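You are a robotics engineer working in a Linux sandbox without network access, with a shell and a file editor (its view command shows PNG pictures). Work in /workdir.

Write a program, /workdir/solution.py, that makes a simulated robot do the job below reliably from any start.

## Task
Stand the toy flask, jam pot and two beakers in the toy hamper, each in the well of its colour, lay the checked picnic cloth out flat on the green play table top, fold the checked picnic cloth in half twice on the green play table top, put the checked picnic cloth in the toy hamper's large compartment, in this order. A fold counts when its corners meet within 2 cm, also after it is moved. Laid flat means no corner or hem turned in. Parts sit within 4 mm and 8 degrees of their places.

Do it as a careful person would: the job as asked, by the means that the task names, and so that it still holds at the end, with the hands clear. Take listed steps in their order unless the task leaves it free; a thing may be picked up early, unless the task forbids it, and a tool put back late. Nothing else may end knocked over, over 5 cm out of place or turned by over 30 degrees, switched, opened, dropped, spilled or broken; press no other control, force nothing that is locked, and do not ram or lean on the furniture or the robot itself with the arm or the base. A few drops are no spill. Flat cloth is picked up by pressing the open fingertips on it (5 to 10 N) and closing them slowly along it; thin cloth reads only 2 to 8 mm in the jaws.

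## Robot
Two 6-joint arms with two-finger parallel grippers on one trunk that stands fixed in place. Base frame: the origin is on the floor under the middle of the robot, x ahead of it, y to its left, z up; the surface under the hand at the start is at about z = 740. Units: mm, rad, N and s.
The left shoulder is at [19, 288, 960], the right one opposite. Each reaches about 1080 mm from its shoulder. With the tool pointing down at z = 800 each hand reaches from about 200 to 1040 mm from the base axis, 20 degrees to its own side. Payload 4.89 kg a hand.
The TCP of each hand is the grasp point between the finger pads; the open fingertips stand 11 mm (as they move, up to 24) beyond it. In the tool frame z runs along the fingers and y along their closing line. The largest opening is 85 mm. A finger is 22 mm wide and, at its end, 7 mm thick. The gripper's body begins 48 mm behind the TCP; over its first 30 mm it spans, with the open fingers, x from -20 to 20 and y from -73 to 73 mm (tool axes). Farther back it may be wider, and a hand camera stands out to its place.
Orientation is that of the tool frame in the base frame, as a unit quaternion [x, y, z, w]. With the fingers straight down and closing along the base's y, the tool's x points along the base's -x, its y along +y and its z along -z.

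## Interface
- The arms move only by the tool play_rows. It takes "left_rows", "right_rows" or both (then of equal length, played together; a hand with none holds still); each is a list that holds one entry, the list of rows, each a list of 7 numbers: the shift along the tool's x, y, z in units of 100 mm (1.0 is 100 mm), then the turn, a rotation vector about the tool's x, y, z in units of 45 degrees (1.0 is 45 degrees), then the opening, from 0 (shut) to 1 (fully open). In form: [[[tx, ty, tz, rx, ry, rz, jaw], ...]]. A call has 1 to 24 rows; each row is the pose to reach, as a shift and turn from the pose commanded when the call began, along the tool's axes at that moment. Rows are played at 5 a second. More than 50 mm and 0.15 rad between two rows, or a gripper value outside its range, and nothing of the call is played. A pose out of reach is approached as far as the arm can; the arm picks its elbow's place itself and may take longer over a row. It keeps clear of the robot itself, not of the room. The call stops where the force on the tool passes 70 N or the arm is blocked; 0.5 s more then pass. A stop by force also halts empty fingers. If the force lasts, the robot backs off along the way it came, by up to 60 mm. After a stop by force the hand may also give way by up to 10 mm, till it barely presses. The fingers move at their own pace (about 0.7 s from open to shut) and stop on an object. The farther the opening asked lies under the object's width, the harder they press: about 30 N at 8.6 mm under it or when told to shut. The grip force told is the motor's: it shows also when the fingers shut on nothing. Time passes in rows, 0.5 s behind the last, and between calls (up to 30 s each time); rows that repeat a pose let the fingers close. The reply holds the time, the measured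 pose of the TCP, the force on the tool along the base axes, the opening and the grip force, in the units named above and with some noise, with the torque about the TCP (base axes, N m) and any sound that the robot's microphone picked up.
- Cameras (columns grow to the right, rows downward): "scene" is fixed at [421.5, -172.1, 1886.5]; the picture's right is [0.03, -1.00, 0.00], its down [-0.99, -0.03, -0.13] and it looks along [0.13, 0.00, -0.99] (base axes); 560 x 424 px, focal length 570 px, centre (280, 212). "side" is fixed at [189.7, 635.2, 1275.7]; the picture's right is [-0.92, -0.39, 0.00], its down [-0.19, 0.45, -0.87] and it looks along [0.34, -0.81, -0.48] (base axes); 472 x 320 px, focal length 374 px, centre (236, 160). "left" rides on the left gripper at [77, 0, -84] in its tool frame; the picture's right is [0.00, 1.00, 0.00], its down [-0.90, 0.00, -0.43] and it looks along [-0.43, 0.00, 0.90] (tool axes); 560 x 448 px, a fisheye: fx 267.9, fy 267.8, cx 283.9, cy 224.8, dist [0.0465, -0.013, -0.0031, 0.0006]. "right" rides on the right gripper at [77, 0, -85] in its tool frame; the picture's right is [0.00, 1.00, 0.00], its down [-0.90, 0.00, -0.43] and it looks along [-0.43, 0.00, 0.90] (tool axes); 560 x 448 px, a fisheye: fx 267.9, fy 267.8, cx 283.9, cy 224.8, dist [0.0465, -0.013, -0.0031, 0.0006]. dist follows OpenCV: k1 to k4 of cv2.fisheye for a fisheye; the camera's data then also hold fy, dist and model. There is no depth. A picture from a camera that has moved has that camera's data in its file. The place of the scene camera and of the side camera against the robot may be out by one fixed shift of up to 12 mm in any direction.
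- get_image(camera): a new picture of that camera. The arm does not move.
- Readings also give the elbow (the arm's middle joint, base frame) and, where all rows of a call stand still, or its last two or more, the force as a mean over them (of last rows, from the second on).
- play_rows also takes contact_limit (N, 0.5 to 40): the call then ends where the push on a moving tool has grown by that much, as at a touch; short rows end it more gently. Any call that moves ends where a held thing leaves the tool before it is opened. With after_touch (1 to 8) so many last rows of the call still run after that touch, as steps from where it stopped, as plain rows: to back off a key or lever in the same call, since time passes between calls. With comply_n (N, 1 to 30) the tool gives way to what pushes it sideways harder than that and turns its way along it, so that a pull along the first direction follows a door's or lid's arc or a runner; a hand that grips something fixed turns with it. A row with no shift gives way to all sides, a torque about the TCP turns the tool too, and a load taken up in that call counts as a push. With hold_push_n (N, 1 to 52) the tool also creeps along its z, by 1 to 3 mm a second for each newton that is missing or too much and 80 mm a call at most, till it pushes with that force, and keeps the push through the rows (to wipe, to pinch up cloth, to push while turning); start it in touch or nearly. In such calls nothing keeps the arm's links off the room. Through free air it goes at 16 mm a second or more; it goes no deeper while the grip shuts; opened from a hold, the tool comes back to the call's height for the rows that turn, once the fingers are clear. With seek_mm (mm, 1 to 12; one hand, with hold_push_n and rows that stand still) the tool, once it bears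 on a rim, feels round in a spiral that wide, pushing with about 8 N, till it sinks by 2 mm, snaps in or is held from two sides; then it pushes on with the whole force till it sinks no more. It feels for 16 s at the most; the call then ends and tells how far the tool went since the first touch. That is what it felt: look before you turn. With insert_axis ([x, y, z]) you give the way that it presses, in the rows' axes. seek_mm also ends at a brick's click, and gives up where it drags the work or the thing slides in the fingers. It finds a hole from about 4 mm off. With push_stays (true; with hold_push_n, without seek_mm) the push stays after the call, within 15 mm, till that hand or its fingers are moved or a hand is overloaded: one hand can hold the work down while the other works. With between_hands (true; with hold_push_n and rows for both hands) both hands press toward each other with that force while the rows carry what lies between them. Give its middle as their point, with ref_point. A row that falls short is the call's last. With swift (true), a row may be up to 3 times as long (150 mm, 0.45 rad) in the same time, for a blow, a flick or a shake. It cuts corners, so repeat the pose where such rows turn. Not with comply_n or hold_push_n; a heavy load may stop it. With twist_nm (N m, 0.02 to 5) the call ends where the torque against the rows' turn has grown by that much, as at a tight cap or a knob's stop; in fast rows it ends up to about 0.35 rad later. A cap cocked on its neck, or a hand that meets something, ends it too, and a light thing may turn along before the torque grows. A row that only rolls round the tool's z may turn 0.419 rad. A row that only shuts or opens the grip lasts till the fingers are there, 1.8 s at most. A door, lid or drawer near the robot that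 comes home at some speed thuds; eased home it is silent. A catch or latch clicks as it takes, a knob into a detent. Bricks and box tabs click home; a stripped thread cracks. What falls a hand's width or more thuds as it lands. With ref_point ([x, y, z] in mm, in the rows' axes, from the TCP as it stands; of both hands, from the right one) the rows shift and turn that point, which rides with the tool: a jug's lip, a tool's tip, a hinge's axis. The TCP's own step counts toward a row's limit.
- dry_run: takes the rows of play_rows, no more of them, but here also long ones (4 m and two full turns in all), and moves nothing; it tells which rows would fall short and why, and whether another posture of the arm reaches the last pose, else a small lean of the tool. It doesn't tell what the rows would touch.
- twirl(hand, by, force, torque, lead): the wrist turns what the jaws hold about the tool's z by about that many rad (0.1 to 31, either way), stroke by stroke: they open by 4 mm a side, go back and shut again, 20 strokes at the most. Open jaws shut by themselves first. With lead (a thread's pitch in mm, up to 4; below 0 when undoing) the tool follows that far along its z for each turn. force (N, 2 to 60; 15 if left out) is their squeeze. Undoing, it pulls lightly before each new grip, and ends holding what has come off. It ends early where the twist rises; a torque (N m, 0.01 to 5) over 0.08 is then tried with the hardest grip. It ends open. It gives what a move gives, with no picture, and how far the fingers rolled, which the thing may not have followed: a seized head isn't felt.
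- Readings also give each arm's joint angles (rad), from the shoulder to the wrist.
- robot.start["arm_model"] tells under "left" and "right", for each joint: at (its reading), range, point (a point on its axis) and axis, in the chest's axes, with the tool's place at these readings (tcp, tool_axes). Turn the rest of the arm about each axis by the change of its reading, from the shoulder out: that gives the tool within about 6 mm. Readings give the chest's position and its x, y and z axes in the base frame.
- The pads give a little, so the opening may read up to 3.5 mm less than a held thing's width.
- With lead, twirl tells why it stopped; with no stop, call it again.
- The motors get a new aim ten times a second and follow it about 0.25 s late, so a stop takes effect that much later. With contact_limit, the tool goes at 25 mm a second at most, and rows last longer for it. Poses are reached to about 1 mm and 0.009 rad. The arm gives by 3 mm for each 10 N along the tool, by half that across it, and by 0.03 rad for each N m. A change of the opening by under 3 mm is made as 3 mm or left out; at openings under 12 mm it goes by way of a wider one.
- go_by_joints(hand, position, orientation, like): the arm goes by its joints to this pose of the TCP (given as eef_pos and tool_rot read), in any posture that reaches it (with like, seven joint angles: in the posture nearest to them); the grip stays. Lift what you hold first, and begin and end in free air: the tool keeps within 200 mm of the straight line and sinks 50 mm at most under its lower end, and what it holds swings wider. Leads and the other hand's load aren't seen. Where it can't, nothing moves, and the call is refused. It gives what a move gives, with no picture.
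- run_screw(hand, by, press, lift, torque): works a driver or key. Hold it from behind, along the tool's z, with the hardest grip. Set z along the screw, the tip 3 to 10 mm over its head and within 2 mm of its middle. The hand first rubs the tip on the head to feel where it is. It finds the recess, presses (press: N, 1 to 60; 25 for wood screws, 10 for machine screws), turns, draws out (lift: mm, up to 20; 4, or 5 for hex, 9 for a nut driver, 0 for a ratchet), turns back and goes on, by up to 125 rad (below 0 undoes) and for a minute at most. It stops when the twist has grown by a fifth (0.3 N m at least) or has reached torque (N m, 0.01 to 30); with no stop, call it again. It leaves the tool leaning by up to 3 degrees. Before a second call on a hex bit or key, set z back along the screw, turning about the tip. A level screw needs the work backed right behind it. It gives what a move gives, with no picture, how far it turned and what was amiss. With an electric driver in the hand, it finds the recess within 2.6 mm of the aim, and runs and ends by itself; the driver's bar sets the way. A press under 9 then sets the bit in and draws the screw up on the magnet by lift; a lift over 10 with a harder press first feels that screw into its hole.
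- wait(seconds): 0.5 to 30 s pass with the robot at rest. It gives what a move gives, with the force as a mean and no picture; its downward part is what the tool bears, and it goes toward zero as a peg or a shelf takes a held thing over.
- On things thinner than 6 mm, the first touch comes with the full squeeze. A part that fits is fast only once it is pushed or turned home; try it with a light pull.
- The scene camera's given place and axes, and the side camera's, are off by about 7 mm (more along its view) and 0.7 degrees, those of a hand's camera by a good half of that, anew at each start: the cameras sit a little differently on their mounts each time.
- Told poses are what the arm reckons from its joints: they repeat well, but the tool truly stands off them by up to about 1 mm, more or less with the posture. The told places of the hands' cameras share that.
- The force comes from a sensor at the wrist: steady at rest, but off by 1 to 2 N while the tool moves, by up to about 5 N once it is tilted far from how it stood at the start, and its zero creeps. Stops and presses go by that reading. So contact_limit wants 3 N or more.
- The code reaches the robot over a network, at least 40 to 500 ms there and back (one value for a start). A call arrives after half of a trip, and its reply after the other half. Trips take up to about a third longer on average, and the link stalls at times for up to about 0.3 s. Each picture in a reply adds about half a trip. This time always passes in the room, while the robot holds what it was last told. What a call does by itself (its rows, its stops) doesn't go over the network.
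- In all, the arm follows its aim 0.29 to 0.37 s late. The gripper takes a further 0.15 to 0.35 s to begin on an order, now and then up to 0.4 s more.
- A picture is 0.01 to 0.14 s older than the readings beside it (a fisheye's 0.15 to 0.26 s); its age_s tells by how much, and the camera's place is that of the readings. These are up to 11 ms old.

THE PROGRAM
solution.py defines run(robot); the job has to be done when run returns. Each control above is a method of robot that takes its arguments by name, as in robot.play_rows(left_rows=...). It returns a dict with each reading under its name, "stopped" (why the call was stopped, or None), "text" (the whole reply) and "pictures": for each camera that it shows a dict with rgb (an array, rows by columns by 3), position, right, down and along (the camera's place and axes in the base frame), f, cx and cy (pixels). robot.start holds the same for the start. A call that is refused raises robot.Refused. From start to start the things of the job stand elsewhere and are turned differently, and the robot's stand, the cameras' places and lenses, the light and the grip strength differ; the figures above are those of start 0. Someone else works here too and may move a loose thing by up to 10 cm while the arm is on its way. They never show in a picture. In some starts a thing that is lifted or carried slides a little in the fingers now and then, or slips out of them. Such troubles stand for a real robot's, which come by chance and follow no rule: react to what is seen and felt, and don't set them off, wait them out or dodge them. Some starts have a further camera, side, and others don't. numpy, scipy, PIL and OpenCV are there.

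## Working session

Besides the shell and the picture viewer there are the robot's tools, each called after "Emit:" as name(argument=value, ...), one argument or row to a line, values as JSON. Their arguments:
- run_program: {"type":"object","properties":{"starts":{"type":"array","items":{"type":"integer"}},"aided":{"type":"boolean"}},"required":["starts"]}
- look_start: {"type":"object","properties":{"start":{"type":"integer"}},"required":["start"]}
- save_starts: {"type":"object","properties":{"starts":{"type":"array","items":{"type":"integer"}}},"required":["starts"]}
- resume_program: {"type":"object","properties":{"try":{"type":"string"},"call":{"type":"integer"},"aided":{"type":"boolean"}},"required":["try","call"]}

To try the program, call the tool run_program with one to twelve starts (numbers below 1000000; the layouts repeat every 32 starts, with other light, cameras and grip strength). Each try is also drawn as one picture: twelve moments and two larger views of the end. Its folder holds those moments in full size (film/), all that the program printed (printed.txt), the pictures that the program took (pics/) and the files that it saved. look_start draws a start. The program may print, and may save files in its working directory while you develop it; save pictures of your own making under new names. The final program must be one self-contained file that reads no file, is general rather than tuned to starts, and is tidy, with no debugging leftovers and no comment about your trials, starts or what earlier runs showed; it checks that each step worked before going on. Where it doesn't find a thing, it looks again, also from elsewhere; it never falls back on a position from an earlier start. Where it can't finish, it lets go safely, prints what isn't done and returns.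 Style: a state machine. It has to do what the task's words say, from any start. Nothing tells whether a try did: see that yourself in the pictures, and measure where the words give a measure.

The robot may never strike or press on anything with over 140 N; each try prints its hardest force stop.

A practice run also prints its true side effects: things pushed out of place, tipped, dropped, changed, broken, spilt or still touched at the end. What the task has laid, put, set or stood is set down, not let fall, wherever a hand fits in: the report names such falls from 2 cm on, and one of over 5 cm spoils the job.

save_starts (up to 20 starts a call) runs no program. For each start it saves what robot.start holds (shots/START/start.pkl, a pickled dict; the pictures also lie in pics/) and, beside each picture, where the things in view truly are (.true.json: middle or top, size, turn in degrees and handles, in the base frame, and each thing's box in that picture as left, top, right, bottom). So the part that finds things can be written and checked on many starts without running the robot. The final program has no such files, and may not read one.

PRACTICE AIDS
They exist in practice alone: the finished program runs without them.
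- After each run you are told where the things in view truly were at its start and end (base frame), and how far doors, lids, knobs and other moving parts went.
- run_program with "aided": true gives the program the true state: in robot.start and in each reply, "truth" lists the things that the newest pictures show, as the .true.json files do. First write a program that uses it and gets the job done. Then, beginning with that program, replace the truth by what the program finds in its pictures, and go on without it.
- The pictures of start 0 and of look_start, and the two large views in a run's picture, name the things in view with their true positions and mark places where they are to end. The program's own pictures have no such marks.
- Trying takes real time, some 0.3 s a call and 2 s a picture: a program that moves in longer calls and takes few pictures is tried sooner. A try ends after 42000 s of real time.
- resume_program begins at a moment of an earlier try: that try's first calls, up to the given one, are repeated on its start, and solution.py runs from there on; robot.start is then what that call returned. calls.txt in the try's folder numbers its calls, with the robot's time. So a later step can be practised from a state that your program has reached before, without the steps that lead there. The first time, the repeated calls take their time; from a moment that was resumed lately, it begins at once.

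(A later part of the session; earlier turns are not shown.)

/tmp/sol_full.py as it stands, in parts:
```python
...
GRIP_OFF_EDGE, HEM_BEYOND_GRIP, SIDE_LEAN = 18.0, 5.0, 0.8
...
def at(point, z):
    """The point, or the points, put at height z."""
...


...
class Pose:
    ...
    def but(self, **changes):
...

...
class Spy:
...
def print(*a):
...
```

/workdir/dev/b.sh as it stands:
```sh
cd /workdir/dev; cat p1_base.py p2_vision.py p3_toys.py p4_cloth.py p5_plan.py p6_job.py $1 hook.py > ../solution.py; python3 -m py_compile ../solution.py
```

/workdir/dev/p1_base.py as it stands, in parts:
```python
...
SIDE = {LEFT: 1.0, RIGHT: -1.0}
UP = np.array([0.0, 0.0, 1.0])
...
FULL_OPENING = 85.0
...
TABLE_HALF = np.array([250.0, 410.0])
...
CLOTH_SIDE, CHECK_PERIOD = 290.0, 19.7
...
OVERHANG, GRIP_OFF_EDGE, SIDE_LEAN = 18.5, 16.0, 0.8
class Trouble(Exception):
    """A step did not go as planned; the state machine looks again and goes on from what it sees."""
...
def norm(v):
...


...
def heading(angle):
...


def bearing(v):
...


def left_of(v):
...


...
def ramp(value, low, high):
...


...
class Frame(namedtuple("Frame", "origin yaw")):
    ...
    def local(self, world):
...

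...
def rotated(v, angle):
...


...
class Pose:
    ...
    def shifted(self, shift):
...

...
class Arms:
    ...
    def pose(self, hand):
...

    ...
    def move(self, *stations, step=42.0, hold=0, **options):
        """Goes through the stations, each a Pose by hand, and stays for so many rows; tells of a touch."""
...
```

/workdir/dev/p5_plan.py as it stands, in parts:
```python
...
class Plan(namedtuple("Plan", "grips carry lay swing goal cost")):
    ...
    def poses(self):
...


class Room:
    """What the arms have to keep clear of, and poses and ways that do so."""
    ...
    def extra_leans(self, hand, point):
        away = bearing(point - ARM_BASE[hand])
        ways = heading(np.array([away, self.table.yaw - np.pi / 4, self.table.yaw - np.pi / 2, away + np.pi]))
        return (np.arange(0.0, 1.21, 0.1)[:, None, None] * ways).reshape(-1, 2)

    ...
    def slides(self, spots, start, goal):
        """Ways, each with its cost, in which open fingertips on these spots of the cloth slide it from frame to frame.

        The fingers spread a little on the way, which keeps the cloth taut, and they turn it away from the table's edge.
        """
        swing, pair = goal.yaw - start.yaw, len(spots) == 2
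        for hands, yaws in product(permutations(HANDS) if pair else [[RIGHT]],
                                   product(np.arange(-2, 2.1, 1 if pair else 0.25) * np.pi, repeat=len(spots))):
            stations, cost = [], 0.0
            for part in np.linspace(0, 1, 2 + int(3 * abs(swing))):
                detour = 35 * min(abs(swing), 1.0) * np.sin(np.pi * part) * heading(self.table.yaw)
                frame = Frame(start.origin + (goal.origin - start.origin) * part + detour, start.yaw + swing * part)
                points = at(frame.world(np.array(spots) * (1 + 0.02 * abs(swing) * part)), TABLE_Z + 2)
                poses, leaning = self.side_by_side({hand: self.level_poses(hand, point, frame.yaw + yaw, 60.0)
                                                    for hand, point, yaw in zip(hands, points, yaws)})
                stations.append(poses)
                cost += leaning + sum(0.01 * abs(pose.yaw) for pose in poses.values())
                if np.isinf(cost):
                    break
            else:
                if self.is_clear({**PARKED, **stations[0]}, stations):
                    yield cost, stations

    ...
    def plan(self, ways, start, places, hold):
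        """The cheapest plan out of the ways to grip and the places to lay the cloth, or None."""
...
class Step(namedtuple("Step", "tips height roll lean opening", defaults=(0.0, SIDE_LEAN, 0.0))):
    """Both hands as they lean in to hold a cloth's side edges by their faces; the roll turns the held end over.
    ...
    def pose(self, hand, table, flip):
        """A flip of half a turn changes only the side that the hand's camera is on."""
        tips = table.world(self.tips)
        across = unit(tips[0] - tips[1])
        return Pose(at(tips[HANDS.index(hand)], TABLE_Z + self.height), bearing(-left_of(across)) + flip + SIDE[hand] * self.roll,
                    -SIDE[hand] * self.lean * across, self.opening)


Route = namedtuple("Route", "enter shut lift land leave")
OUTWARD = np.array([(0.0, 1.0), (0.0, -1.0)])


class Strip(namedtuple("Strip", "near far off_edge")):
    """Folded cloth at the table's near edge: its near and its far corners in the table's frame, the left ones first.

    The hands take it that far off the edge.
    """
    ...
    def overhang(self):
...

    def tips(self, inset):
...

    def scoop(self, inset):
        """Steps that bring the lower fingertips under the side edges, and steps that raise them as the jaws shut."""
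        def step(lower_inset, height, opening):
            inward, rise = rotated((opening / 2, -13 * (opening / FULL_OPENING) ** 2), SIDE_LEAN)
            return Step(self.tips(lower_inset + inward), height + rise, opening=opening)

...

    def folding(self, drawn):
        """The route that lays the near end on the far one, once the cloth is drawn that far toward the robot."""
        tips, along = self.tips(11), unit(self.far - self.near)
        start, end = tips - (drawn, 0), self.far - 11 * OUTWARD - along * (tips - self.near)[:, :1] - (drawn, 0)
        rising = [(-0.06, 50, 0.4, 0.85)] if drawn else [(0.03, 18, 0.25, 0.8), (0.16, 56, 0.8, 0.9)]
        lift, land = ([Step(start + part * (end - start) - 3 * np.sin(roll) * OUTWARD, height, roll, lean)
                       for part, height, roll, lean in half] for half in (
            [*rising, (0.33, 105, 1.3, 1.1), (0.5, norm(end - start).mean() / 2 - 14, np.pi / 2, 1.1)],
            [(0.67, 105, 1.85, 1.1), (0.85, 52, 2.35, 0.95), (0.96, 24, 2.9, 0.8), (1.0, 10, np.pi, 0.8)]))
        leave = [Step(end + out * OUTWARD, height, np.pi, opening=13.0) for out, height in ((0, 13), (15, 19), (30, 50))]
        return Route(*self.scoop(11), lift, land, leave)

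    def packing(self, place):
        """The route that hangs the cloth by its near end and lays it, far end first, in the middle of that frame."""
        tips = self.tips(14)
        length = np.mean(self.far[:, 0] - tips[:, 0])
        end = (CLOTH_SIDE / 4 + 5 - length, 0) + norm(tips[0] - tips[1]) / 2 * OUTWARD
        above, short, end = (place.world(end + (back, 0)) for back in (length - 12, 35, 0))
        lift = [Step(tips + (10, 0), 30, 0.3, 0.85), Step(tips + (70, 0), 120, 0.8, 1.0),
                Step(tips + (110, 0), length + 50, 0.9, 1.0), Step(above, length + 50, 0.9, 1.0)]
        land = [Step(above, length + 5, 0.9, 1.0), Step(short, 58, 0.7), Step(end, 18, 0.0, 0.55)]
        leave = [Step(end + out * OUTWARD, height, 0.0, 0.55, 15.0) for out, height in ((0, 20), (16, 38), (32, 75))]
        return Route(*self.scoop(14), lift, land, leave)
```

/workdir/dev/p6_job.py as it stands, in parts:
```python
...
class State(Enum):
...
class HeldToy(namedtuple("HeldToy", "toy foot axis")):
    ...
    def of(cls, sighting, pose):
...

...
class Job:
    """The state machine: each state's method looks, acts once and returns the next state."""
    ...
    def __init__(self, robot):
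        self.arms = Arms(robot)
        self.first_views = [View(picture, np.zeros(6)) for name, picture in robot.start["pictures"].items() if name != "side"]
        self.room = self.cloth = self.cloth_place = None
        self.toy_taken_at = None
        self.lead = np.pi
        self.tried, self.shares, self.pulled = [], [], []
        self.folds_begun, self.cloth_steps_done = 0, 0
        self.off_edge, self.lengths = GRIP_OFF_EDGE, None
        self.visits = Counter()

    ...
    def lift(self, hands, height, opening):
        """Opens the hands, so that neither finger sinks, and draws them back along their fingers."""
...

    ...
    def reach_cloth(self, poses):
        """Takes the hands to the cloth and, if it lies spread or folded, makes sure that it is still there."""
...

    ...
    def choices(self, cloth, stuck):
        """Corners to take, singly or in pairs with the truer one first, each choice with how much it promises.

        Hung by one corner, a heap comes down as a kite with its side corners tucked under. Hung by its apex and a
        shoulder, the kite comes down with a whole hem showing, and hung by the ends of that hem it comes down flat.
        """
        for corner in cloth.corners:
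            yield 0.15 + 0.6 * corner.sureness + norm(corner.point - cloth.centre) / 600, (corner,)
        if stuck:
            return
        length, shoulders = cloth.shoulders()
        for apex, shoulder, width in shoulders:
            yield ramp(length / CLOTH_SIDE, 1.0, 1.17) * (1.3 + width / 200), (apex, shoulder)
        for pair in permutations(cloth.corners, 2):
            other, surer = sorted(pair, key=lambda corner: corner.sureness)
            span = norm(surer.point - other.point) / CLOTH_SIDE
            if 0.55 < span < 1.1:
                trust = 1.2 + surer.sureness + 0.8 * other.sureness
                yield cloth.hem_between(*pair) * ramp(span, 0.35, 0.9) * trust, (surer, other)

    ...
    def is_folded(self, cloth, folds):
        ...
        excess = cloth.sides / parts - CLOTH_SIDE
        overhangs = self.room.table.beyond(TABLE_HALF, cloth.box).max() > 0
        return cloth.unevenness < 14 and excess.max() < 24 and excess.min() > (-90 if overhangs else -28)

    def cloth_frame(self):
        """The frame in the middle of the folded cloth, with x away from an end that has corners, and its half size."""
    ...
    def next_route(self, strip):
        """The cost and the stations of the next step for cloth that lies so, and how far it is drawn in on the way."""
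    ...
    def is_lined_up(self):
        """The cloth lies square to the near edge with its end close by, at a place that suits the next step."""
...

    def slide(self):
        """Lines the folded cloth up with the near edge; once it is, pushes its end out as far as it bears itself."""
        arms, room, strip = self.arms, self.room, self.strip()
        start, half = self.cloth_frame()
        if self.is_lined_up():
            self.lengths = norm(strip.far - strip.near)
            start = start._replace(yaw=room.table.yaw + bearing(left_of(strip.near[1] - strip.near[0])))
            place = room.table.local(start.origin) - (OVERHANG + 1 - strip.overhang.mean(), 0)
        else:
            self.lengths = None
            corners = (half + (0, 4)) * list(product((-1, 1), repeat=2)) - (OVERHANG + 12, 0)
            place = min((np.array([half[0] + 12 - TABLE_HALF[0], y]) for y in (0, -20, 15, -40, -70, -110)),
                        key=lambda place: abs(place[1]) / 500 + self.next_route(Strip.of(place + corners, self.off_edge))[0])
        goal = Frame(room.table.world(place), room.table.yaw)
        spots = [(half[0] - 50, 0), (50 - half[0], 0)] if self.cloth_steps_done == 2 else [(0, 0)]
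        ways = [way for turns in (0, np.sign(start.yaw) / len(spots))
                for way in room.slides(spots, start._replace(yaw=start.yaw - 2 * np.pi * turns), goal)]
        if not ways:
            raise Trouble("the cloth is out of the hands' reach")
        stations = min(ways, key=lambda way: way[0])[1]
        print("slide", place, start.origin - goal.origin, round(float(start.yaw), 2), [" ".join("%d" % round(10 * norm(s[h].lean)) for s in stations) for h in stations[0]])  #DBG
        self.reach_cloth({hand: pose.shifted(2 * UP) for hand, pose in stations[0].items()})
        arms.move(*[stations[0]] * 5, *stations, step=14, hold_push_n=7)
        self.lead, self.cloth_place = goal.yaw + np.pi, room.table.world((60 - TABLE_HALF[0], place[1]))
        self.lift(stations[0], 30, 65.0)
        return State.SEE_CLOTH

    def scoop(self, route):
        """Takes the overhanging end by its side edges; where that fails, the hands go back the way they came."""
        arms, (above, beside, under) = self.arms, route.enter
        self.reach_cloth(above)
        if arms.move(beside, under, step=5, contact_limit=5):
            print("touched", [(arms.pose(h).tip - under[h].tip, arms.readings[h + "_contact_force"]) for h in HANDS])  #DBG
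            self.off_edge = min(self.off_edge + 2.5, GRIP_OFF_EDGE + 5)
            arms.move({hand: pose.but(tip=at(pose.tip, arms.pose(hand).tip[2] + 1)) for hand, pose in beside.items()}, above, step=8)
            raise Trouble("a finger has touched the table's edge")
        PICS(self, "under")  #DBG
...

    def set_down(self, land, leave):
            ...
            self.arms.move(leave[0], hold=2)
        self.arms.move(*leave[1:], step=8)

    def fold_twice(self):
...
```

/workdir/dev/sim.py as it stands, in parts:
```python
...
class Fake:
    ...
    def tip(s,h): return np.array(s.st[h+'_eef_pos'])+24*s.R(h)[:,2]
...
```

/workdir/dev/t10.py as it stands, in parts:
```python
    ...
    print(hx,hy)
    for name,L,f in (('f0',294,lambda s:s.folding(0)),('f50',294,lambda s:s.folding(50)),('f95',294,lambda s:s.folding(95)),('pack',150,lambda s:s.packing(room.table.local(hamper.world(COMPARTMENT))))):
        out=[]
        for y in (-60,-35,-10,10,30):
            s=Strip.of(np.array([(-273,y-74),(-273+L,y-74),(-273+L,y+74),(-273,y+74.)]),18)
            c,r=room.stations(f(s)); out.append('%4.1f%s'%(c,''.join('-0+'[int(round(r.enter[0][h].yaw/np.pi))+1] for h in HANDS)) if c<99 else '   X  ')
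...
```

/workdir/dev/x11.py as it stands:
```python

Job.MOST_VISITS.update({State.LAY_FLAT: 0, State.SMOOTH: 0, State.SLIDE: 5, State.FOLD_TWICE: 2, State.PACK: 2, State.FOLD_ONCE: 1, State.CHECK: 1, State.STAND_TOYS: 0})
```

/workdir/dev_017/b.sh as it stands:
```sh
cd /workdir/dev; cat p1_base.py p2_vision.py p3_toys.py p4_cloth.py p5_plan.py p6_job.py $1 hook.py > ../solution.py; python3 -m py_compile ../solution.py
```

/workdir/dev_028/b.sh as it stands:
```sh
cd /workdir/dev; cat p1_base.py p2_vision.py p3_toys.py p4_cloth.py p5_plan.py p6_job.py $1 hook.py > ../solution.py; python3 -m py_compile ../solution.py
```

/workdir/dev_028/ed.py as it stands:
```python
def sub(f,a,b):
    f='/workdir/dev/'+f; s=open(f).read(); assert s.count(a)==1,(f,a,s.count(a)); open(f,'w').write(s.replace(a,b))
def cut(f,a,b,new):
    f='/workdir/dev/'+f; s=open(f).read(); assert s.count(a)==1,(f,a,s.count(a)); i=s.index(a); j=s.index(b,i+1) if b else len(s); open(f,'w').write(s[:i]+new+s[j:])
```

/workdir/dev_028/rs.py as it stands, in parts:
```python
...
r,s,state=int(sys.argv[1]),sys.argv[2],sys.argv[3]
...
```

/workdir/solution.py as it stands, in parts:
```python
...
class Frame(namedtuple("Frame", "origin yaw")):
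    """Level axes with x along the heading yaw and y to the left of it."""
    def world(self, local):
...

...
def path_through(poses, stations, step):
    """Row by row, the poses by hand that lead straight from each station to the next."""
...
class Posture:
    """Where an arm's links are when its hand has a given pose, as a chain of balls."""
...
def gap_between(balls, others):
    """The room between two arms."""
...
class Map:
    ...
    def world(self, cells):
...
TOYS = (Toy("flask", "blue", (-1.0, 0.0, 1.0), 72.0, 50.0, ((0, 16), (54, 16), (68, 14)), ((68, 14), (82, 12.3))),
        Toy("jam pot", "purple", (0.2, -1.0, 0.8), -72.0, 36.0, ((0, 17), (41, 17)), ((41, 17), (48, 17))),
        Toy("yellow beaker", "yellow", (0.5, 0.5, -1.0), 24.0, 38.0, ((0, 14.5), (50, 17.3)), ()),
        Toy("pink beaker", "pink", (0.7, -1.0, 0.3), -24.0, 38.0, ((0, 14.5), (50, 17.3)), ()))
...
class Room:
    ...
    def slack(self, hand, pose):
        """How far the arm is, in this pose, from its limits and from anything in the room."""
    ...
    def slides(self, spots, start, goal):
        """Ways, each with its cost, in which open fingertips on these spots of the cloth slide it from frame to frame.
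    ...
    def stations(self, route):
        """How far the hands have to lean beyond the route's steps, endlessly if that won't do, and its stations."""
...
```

```bash
cd /workdir/dev; cat > x12.py <<'EOF'

def _sl(self, plain=Job.slide):
    pickle.dump((tuple(self.cloth_frame()[0]), self.cloth_frame()[1]), open('/tmp/sl.pkl','wb')); print("FR", self.cloth_frame(), self.room.table)
    return plain(self)
Job.slide=_sl
def _ss(self, spots, start, goal, plain=Room.slides):
    print("SS", spots, start, goal); return plain(self, spots, start, goal)
Room.slides=_ss
EOF
sh b.sh x12.py; timeout 250 python3 sim.py -v 14 | grep -E "FR|SS|plan cost|slide \[" | head -9 | cut -c1-250
```

```text
[125 p32 290s] plan cost 2.5 swing -0.0 lead 0 [ 643. -449.] end leans [0.3, 0.0]
[135 p34 322s] FR (Frame(origin=array([ 581.3, -452.6]), yaw=1.564031367929165), array([147.5,  74.3])) Frame(origin=array([ 724.9, -435. ]), yaw=0.00015504757050965878)
[135 p34 322s] SS [(97.53388172178498, 0), (-97.53388172178498, 0)] Frame(origin=array([ 581.3, -452.6]), yaw=1.564031367929165) Frame(origin=array([ 634.4, -455. ]), yaw=0.00015504757050965878)
[135 p34 322s] SS [(97.53388172178498, 0), (-97.53388172178498, 0)] Frame(origin=array([ 581.3, -452.6]), yaw=-1.577561285660628) Frame(origin=array([ 634.4, -455. ]), yaw=0.00015504757050965878)
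[138 p35 327s] FR (Frame(origin=array([ 581.6, -452.5]), yaw=1.5649614807839025), array([147.6,  74.2])) Frame(origin=array([ 724.8, -435. ]), yaw=8.352199782724057e-05)
[138 p35 327s] SS [(97.55752484588217, 0), (-97.55752484588217, 0)] Frame(origin=array([ 581.6, -452.5]), yaw=1.5649614807839025) Frame(origin=array([ 634.4, -455. ]), yaw=8.352199782724057e-05)
[138 p35 327s] SS [(97.55752484588217, 0), (-97.55752484588217, 0)] Frame(origin=array([ 581.6, -452.5]), yaw=-1.5766311728058906) Frame(origin=array([ 634.4, -455. ]), yaw=8.352199782724057e-05)
[141 p36 331s] FR (Frame(origin=array([ 581.5, -452.6]), yaw=1.5663189893877674), array([147.5,  74.2])) Frame(origin=array([ 724.8, -435. ]), yaw=0.00019390979771527483)
[141 p36 331s] SS [(97.45609187565094, 0), (-97.45609187565094, 0)] Frame(origin=array([ 581.5, -452.6]), yaw=1.5663189893877674) Frame(origin=array([ 634.3, -455. ]), yaw=0.00019390979771527483)
```

```bash
cd /workdir/dev; sh b.sh; cat > t11.py <<'EOF'
import sys
exec(open('/workdir/solution.py').read())
import builtins
print = builtins.print
t=time.time()
for hx,hy in ((650,-167),(500,-117),(500,83),(600,83),(750,-17),(800,83),(850,33)):
    hamper=Frame(np.array([hx,hy],float),0.0); room=Room(Frame(hamper.origin+[75,-268],0.0),hamper); room.stood=list(TOYS); T=room.table
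    out=[]
    for r in (97,75):
      for c,a in (((-143,-18),1.57),((-100,-90),1.57),((-60,-20),-1.3)):
        for y in (0,-20):
            ways=[w for k in (0,1) for w in room.slides([(r,0),(-r,0)],Frame(T.world(c),a-k*np.pi*np.sign(a)),Frame(T.world((-91,y)),0.0))]
            out.append('%.1f'%min(w[0] for w in ways) if ways else ' X ')
      out.append('|')
    print(hx,hy,*out)
print(time.time()-t)
hamper=Frame(np.array([650,-167.]),0.0); room=Room(Frame(hamper.origin+[75,-268],0.0),hamper); room.stood=list(TOYS); T=room.table
ic=Room.is_clear
def dbg(self,poses,stations):
    path = path_through(poses, [{}, *stations], 25.0)
    print([ (h[0],float(stations[0][h].yaw.round(1))) for h in stations[0]], gap_between(*(Posture(hand, path[hand]).balls for hand in HANDS)).min().round(), [self.slack(h,path[h]).min().round() for h in HANDS]); return False
Room.is_clear=dbg
for a in (1.57,-1.57): print(a); list(room.slides([(97,0),(-97,0)],Frame(T.world((-143,-18)),a),Frame(T.world((-91,-20)),0.0)))
EOF
python3 t11.py
```

```text
650 -167 2.8  X  4.9  X  3.2  X  |  X   X   X   X   X   X  |
500 -117 0.4 0.4 0.5 0.5 0.4 0.4 | 1.6 1.6 1.6 1.8 1.4 1.4 |
500 83 0.1 0.1 0.1 0.1 0.1 0.1 | 0.3 0.3 0.3 0.3 0.3 0.3 |
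600 83 0.1 0.1 0.1 0.1 0.1 0.1 | 0.4 0.4 0.4 0.4 0.4 0.4 |
750 -17 0.3 0.3 1.3 1.5 0.6 0.6 | 1.3 1.3 2.4 2.4 1.5 1.5 |
800 83 0.3 0.3 0.7 0.7 0.3 0.3 | 1.3 1.3 1.8 1.8 1.2 1.2 |
850 33 0.9 1.3 3.1 3.4 1.9 2.2 | 1.8 2.2  X   X  2.7 3.1 |
33.608009338378906
1.57
-1.57
```

```bash
cd /workdir/dev; cat > _e.py <<'EOF'
from ed import *
f='p6_job.py'
cut(f,'    def slide(self):','    def scoop(self','''    def slide(self):
        """Lines the folded cloth up with the near edge; once it is, pushes its end out as far as it bears itself."""
        room, strip = self.room, self.strip()
        start, half = self.cloth_frame()
        if self.is_lined_up():
            self.lengths = norm(strip.far - strip.near)
            start = start._replace(yaw=room.table.yaw + bearing(left_of(strip.near[1] - strip.near[0])))
            places = [room.table.local(start.origin) - (OVERHANG + 1 - strip.overhang.mean(), 0)]
        else:
            self.lengths = None
            corners = (half + (0, 4)) * list(product((-1, 1), repeat=2)) + (half[0] - OVERHANG - TABLE_HALF[0], 0)
            costs = {y: self.next_route(Strip.of(corners + (0, y), self.off_edge))[0] for y in (0, -20, 15, -40, -70, -110)}
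            places = [(half[0] + 12 - TABLE_HALF[0], y) for y in sorted(costs, key=lambda y: costs[y] + abs(y) / 300)
                      if costs[y] < 2]
        stations, place = self.sliding_plan(start, half[0] - 50 if self.cloth_steps_done == 2 else 0, places)
        print("slide", np.array(place), start.origin - room.table.world(place), round(float(start.yaw), 2), [" ".join("%d" % round(10 * norm(s[h].lean)) for s in stations) for h in stations[0]])  #DBG
        self.reach_cloth({hand: pose.shifted(2 * UP) for hand, pose in stations[0].items()})
        self.arms.move(*[stations[0]] * 5, *stations, step=14 if self.lengths is None else 7, hold=1, hold_push_n=7)
        self.lead, self.cloth_place = room.table.yaw + np.pi, room.table.world((half[0] - TABLE_HALF[0], place[1]))
        self.lift(stations[0], 30, 65.0)
        return State.SEE_CLOTH

    def sliding_plan(self, start, spread, places):
        """The stations of the best slide to one of the places, and that place; with no spread one hand does it."""
        room, plans = self.room, []
        for place, beside in product(places, (0, 35) if spread else (0,)):
            spots, goal = list({(-spread, beside), (spread, beside)}), Frame(room.table.world(place), room.table.yaw)
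            for yaw in (start.yaw, start.yaw - 2 * np.pi * np.sign(start.yaw) / len(spots)):
                plans += [(*way, place) for way in room.slides(spots, start._replace(yaw=yaw), goal)]
            if any(cost < 1.5 for cost, *_ in plans):
                break
        if not plans:
            raise Trouble("the cloth is out of the hands' reach")
        return min(plans, key=lambda plan: plan[0])[1:]

''')
EOF
python3 _e.py; sh b.sh; (timeout 250 python3 sim.py 24 | cut -c1-300) & timeout 250 python3 sim.py -v 14 > /tmp/o.txt; wait; grep -E "slide|packed|While" /tmp/o.txt | cut -c1-170;  python3 rs.py 17 30 SEE_CLOTH x11.py; python3 simx.py 30 flat 613 -312 | tail -3
```

```text
24 [ 500 -117] kite as flat half quarter 815s cpu53 [ 1. 13.] costs 0.9@150 1.2@0 1.7@-180 0.7@0 []
[135 p34 322s] slide [-90.5  15. ] [-53.1 -32.6] 1.56 ['3 2 1 1 1 2', '0 0 0 0 0 0']
[143 p36 352s] slide [-122.3   16.3] [32.7 -0. ] -0.0 ['0 0', '5 4']
[166 p42 414s] slide [-163.8    0. ] [22.1 14.9] -3.11 ['0 0 0 0 0 0 0 0 0 0 0']
[173 p44 441s] slide [-195.7   -0.1] [31.9 -0. ] -0.0 ['0 0']
14 [ 650 -167] kite as flat half quarter packed 494s cpu30 [-0. 20.] costs 1.2@119 2.6@-180 2.2@0 2.5@0 []
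[66 p17 197s] END  [0.92, 0.93, 0.88, 0.89] share 0.26 [145. 148. 146. 146.] unev 1.8 [-0.7 -1.8]
[67 p17 200s] real 9
```

```bash
cd /workdir/dev; sh b.sh; timeout 250 python3 sim.py -v 24 > /tmp/o.txt; grep -A14 " down " /tmp/o.txt | cut -c1-170; tail -4 /tmp/o.txt | cut -c1-170
```

```text
[161 p41 398s]   down [2.0, 2.0] 
[166 p42 411s] SEE  share 0.27 True [149. 149. 149. 149.] unev 2.3
[166 p42 411s] edge [ 324.8 -385. ] overhang [-127.6 -127.4] None
[166 p42 411s] slide [-163.7   15. ] [115.5   0.5] -3.14 ['0 0 0 0 0 0 0 0 0 0 0']
[173 p44 438s] SEE  share 0.27 True [150. 148. 149. 147.] unev 1.8
[173 p44 438s] edge [ 324.8 -385. ] overhang [-12.4 -12.5] None
[173 p44 438s] slide [-195.7   15.1] [32. -0.] 0.0 ['0 1']
[179 p46 452s] SEE  share 0.27 True [149. 149. 148. 149.] unev 2.7
[179 p46 452s] edge [ 324.8 -385. ] overhang [23.3 22.8] [147.5 147.9]
[179 p46 452s] edge [ 324.8 -385. ] overhang [23.3 22.8] [147.5 147.9]
[179 p46 452s] slide [-163.8   15. ] [-35.7   0. ] 0.0 ['1 0']
[185 p48 466s] SEE  share 0.27 True [149. 150. 148. 149.] unev 1.8
[185 p48 466s] edge [ 324.8 -385. ] overhang [-16.6 -15. ] None
[185 p48 466s] slide [-195.3   15.2] [35.3 -0. ] -0.01 ['0 1']
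[191 p50 480s] SEE  share 0.27 True [149. 148. 149. 149.] unev 2.8
[336 p98 815s] Not done: put the cloth in the hamper.
[336 p98 815s] real 53

24 [ 500 -117] kite as flat half quarter 815s cpu53 [ 1. 13.] costs 0.9@150 1.2@0 1.7@-180 0.7@0 []
```

```bash
cd /workdir/dev; cat > _e.py <<'EOF'
from ed import *
f='p6_job.py'
sub('p5_plan.py','                stations.append(poses)\n','                stations.append({hand: poses[hand].but(tip=at(point, poses[hand].tip[2])) for hand, point in zip(hands, points)})\n')
sub(f,'(OVERHANG + 1 - strip.overhang.mean(), 0)]','(OVERHANG - self.overrun - strip.overhang.mean(), 0)]')
sub(f,'''        else:
            self.lengths = None
''','''        else:
            if self.lengths is not None:
                self.overrun = float(np.clip(strip.overhang.mean() - OVERHANG, 0, 3))
            self.lengths = None
''')
sub(f,'self.off_edge, self.lengths = GRIP_OFF_EDGE, None','self.off_edge, self.overrun, self.lengths = GRIP_OFF_EDGE, -1.0, None')
EOF
python3 _e.py; sh b.sh; cp ../solution.py /tmp/sol_full.py; sed 's#/workdir/solution.py#/tmp/sol_full.py#' sim.py > /tmp/sim2.py; (nice python3 /tmp/sim2.py 24 2 0 14 3 16 12 9 5 1 20 4 15 > /tmp/sim2.out 2>&1 &) ; sed -i 's/State.SLIDE: 5/State.SLIDE: 7/' x11.py; python3 rs.py 17 30 SEE_CLOTH x11.py; python3 simx.py 30 flat 613 -312 | tail -3
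```

```text
[66 p17 197s] END  [0.92, 0.93, 0.88, 0.89] share 0.26 [145. 147. 145. 146.] unev 1.8 [-1.1 -1.8]
[67 p17 200s] real 10
```

Emit:
resume_program(
  try="017_start30",
  call=118,
  aided=true,
)

```text
start 30: the program ran to its end; ended at 422 s after 79 calls; force stops 0; side effects: none; picture: runs/034_start30/film.png
truly, at the start (base frame, mm): toy flask middle [469.0, -226.0, 781.0], turned -65.0 degrees; toy beaker middle [624.0, -231.0, 765.0], turned 148.0 degrees; toy beaker middle [553.0, -190.0, 765.0], turned 81.0 degrees; toy jam pot middle [724.0, -240.0, 764.0], turned -108.0 degrees; checked picnic cloth middle [539.0, -430.0, 761.0], its own corners [[464.0, -455.0, 741.0], [431.0, -377.0, 741.0], [480.0, -404.0, 782.0], [643.0, -490.0, 742.0]], 22% lying open; green play table top top [675.0, -285.0, 740.0], turned 90.0 degrees; toy hamper's large compartment top [632.0, -17.0, 744.0], turned 90.0 degrees; toy hamper middle [600.0, -17.0, 755.0], turned -90.0 degrees
truly, at the end (base frame, mm): toy flask middle [503.0, 55.0, 785.0], turned -70.0 degrees; toy beaker middle [503.0, 7.0, 769.0], turned 150.0 degrees; toy beaker middle [503.0, -41.0, 769.0], turned 70.0 degrees; toy jam pot middle [502.0, -89.0, 768.0], turned -115.0 degrees; checked picnic cloth middle [629.0, 4.0, 759.0], its own corners [[563.0, 70.0, 747.0], [560.0, 53.0, 750.0], [558.0, 53.0, 749.0], [564.0, 67.0, 749.0]], 24% lying open; green play table top top [675.0, -285.0, 740.0], turned 90.0 degrees; toy hamper's large compartment top [631.0, -17.0, 744.0], turned 90.0 degrees; small yellow t-shirt middle [527.0, 470.0, 762.0], its own corners (two of the hem, then the upper outer ends) [[476.0, 447.0, 743.0], [531.0, 476.0, 742.0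], [559.0, 408.0, 741.0], [483.0, 585.0, 741.0]], the middle of its top edge [572.0, 505.0, 742.0], 22% lying open
```

```bash
cd /workdir; grep -v -e "in well" -e "==" runs/034_start30/log.txt | cut -c1-230; cat /tmp/sim2.out | cut -c1-130
```

```text
[2 p0 238s] SEE 752,-465,1 764,-172,1 470,-158,1 466,-452,1 open 0.98 top 8 share 1.03 True [288. 294. 297. 297.] unev 3.4
[2 p0 238s] plan cost 0.5 swing 0.0 lead 0 [ 688.6 -311.1] end leans [0.0, 0.0]
[6 p1 254s] pinched [10.8, 11.2] [('l', 2.0, 2.1, 0.0), ('r', 2.4, 3.2, 0.0)]
[12 p2 272s] SEE 557,-461,1 561,-164,1 556,-161,2 557,-457,2 open 0.53 top 12 share 0.54 True [149. 296. 152. 299.] unev 5.3
[12 p2 272s] edge [ 424.6 -285.1] overhang [-128.4 -130.2] None
[12 p2 272s] slide [-89.2   0. ] [ 43.7 -25.1] 1.57 ['0 0 0 0 0 0', '0 0 0 0 1 1']
[19 p4 293s] SEE 737,-358,1 441,-354,1 437,-359,2 734,-357,2 open 0.53 top 9 share 0.54 True [296. 149. 299. 151.] unev 3.6
[19 p4 293s] edge [ 424.3 -285.1] overhang [-12.9 -14.3] None
[19 p4 293s] slide [-120.7    0.2] [33.1 -0. ] 0.01 ['1 1', '0 0']
[25 p6 311s] SEE 706,-359,1 412,-354,-4 408,-358,-4 703,-358,2 open 0.52 top 9 share 0.53 True [295. 150. 300. 148.] unev 3.9
[25 p6 311s] edge [ 424.6 -285.1] overhang [17.5 17.1] [299.3 296.1]
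[31 p9 322s]   under [50.4, 50.4] 706,-359,1 412,-354,-4 408,-358,-4 703,-358,2 open 0.52 top 9
[34 p11 325s]   shut [2.0, 1.6] 694,-363,1 410,-353,7 406,-355,10 692,-362,2 open 0.5 top 17
[36 p12 330s] slid 0.44 [[-9.0, -1.5], [-9.0, -1.5]]
[36 p12 330s] up 0 694,-363,1 555,-353,138 556,-356,141 692,-361,2 open 0.27 top 141
[39 p14 336s]   down [2.0, 2.0] 694,-363,1 691,-355,16 692,-359,18 694,-362,4 open 0.25 top 22
[44 p15 348s] SEE 699,-357,1 703,-343,4 704,-342,1 699,-356,4 open 0.26 top 16 share 0.27 True [150. 148. 154. 150.] unev 6.2
[44 p15 348s] edge [ 424.6 -285.1] overhang [-125.5 -131.4] None
[44 p15 348s] slide [-163.4    0. ] [116.4   3.6] -3.12 ['0 0 0 0 0 0 0 0 0 0 0']
[51 p17 369s] SEE 444,-208,1 439,-223,4 439,-223,1 444,-209,4 open 0.26 top 16 share 0.27 True [148. 151. 151. 153.] unev 5.5
[51 p17 369s] edge [ 424.1 -285.1] overhang [-14.4 -14.2] None
[51 p17 369s] slide [-194.7   -1. ] [33.8 -0. ] -0.0 ['0 0']
[57 p19 380s] SEE 413,-208,-2 407,-222,2 407,-223,0 413,-209,0 open 0.26 top 16 share 0.27 True [147. 152. 149. 152.] unev 12.5
[57 p19 380s] edge [ 424.4 -285.1] overhang [18.9 17.1] [151.5 147.8]
[59 p20 384s] hamper [[-0.2, 0.4], [-0.3, 0.4], [-0.3, -0.2]]
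[64 p23 392s]   under [50.0, 50.4] 413,-208,-2 407,-222,2 407,-223,0 413,-209,0 open 0.26 top 16
[67 p25 395s]   shut [2.8, 4.4] 412,-213,17 406,-221,11 406,-224,8 413,-213,18 open 0.25 top 19
[72 p27 409s]   down [2.4, 1.6] 565,55,34 559,48,26 559,47,23 565,55,35 open 0.23 top 49
[76 p28 416s] hamper [[-0.3, 0.2], [-0.5, 0.3], [-1.0, -0.2]]
[76 p28 416s] END 563,70,7 560,53,10 558,53,9 564,67,9 open 0.24 top 49 [0.88, 0.89, 0.75, 0.92] share 0.24 [136. 143. 133. 164.] unev 19.7 [-7.9 11.4]
[78 p29 419s] SEE 563,70,7 560,53,10 558,53,9 564,67,9 open 0.24 top 49 share 0.24 True [133. 146. 131. 167.] unev 19.3
[79 p29 422s] Not done: lay the cloth out flat; fold the cloth in half; fold the cloth in half again; put the cloth in the hamper.
[79 p29 422s] real 2003
24 [ 500 -117] kite as flat half quarter packed 491s cpu33 [-0. 14.] costs 0.9@150 1.2@0 1.7@-180 0.7@0 []
2 [500  83] kite as flat half quarter packed 466s cpu32 [-0. 26.] costs 0.5@135 0.7@0 2.2@-90 0.3@0 []
0 [600  83] kite as flat half quarter packed 463s cpu29 [-0. 22.] costs 0.7@150 0.7@0 2.2@-90 0.3@0 []
14 [ 650 -167] kite as flat half quarter packed 493s cpu29 [-0. 24.] costs 1.2@119 2.6@-180 2.2@0 2.5@0 []
3 [650  33] kite as flat half quarter packed 463s cpu29 [-0. 24.] costs 0.6@119 0.8@0 2.5@-90 0.4@0 []
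16 [650  83] kite as flat half quarter packed 469s cpu37 [-1. 19.] costs 0.7@150 0.7@0 1.0@-90 0.3@0 []
12 [700 -17] kite as flat half quarter packed 473s cpu33 [-1. 18.] costs 0.7@119 1.5@0 3.1@-180 0.5@0 []
9 [700  83] kite as flat half quarter packed 469s cpu31 [-0. 25.] costs 0.7@119 0.7@0 2.3@-90 0.3@0 []
5 [750 -17] kite as flat half quarter packed 483s cpu31 [-1. 20.] costs 0.9@105 1.6@75 2.6@-165 0.5@0 []
1 [750  33] kite as flat half quarter packed 473s cpu32 [-0. 22.] costs 0.8@119 1.5@0 3.1@-105 0.5@0 []
20 [750  83] kite as flat half quarter packed 467s cpu38 [-1. 25.] costs 0.6@119 1.1@0 1.2@-90 0.3@0 []
4 [800  83] kite as flat half quarter packed 473s cpu35 [-0. 20.] costs 0.7@105 1.5@0 1.6@-90 0.4@0 []
15 [850  33] kite as flat flat half quarter packed 510s cpu46 [-0.  7.] costs 1.0@105 2.7@0 4.8@-105 4.8@-105 1.8@0 []
```

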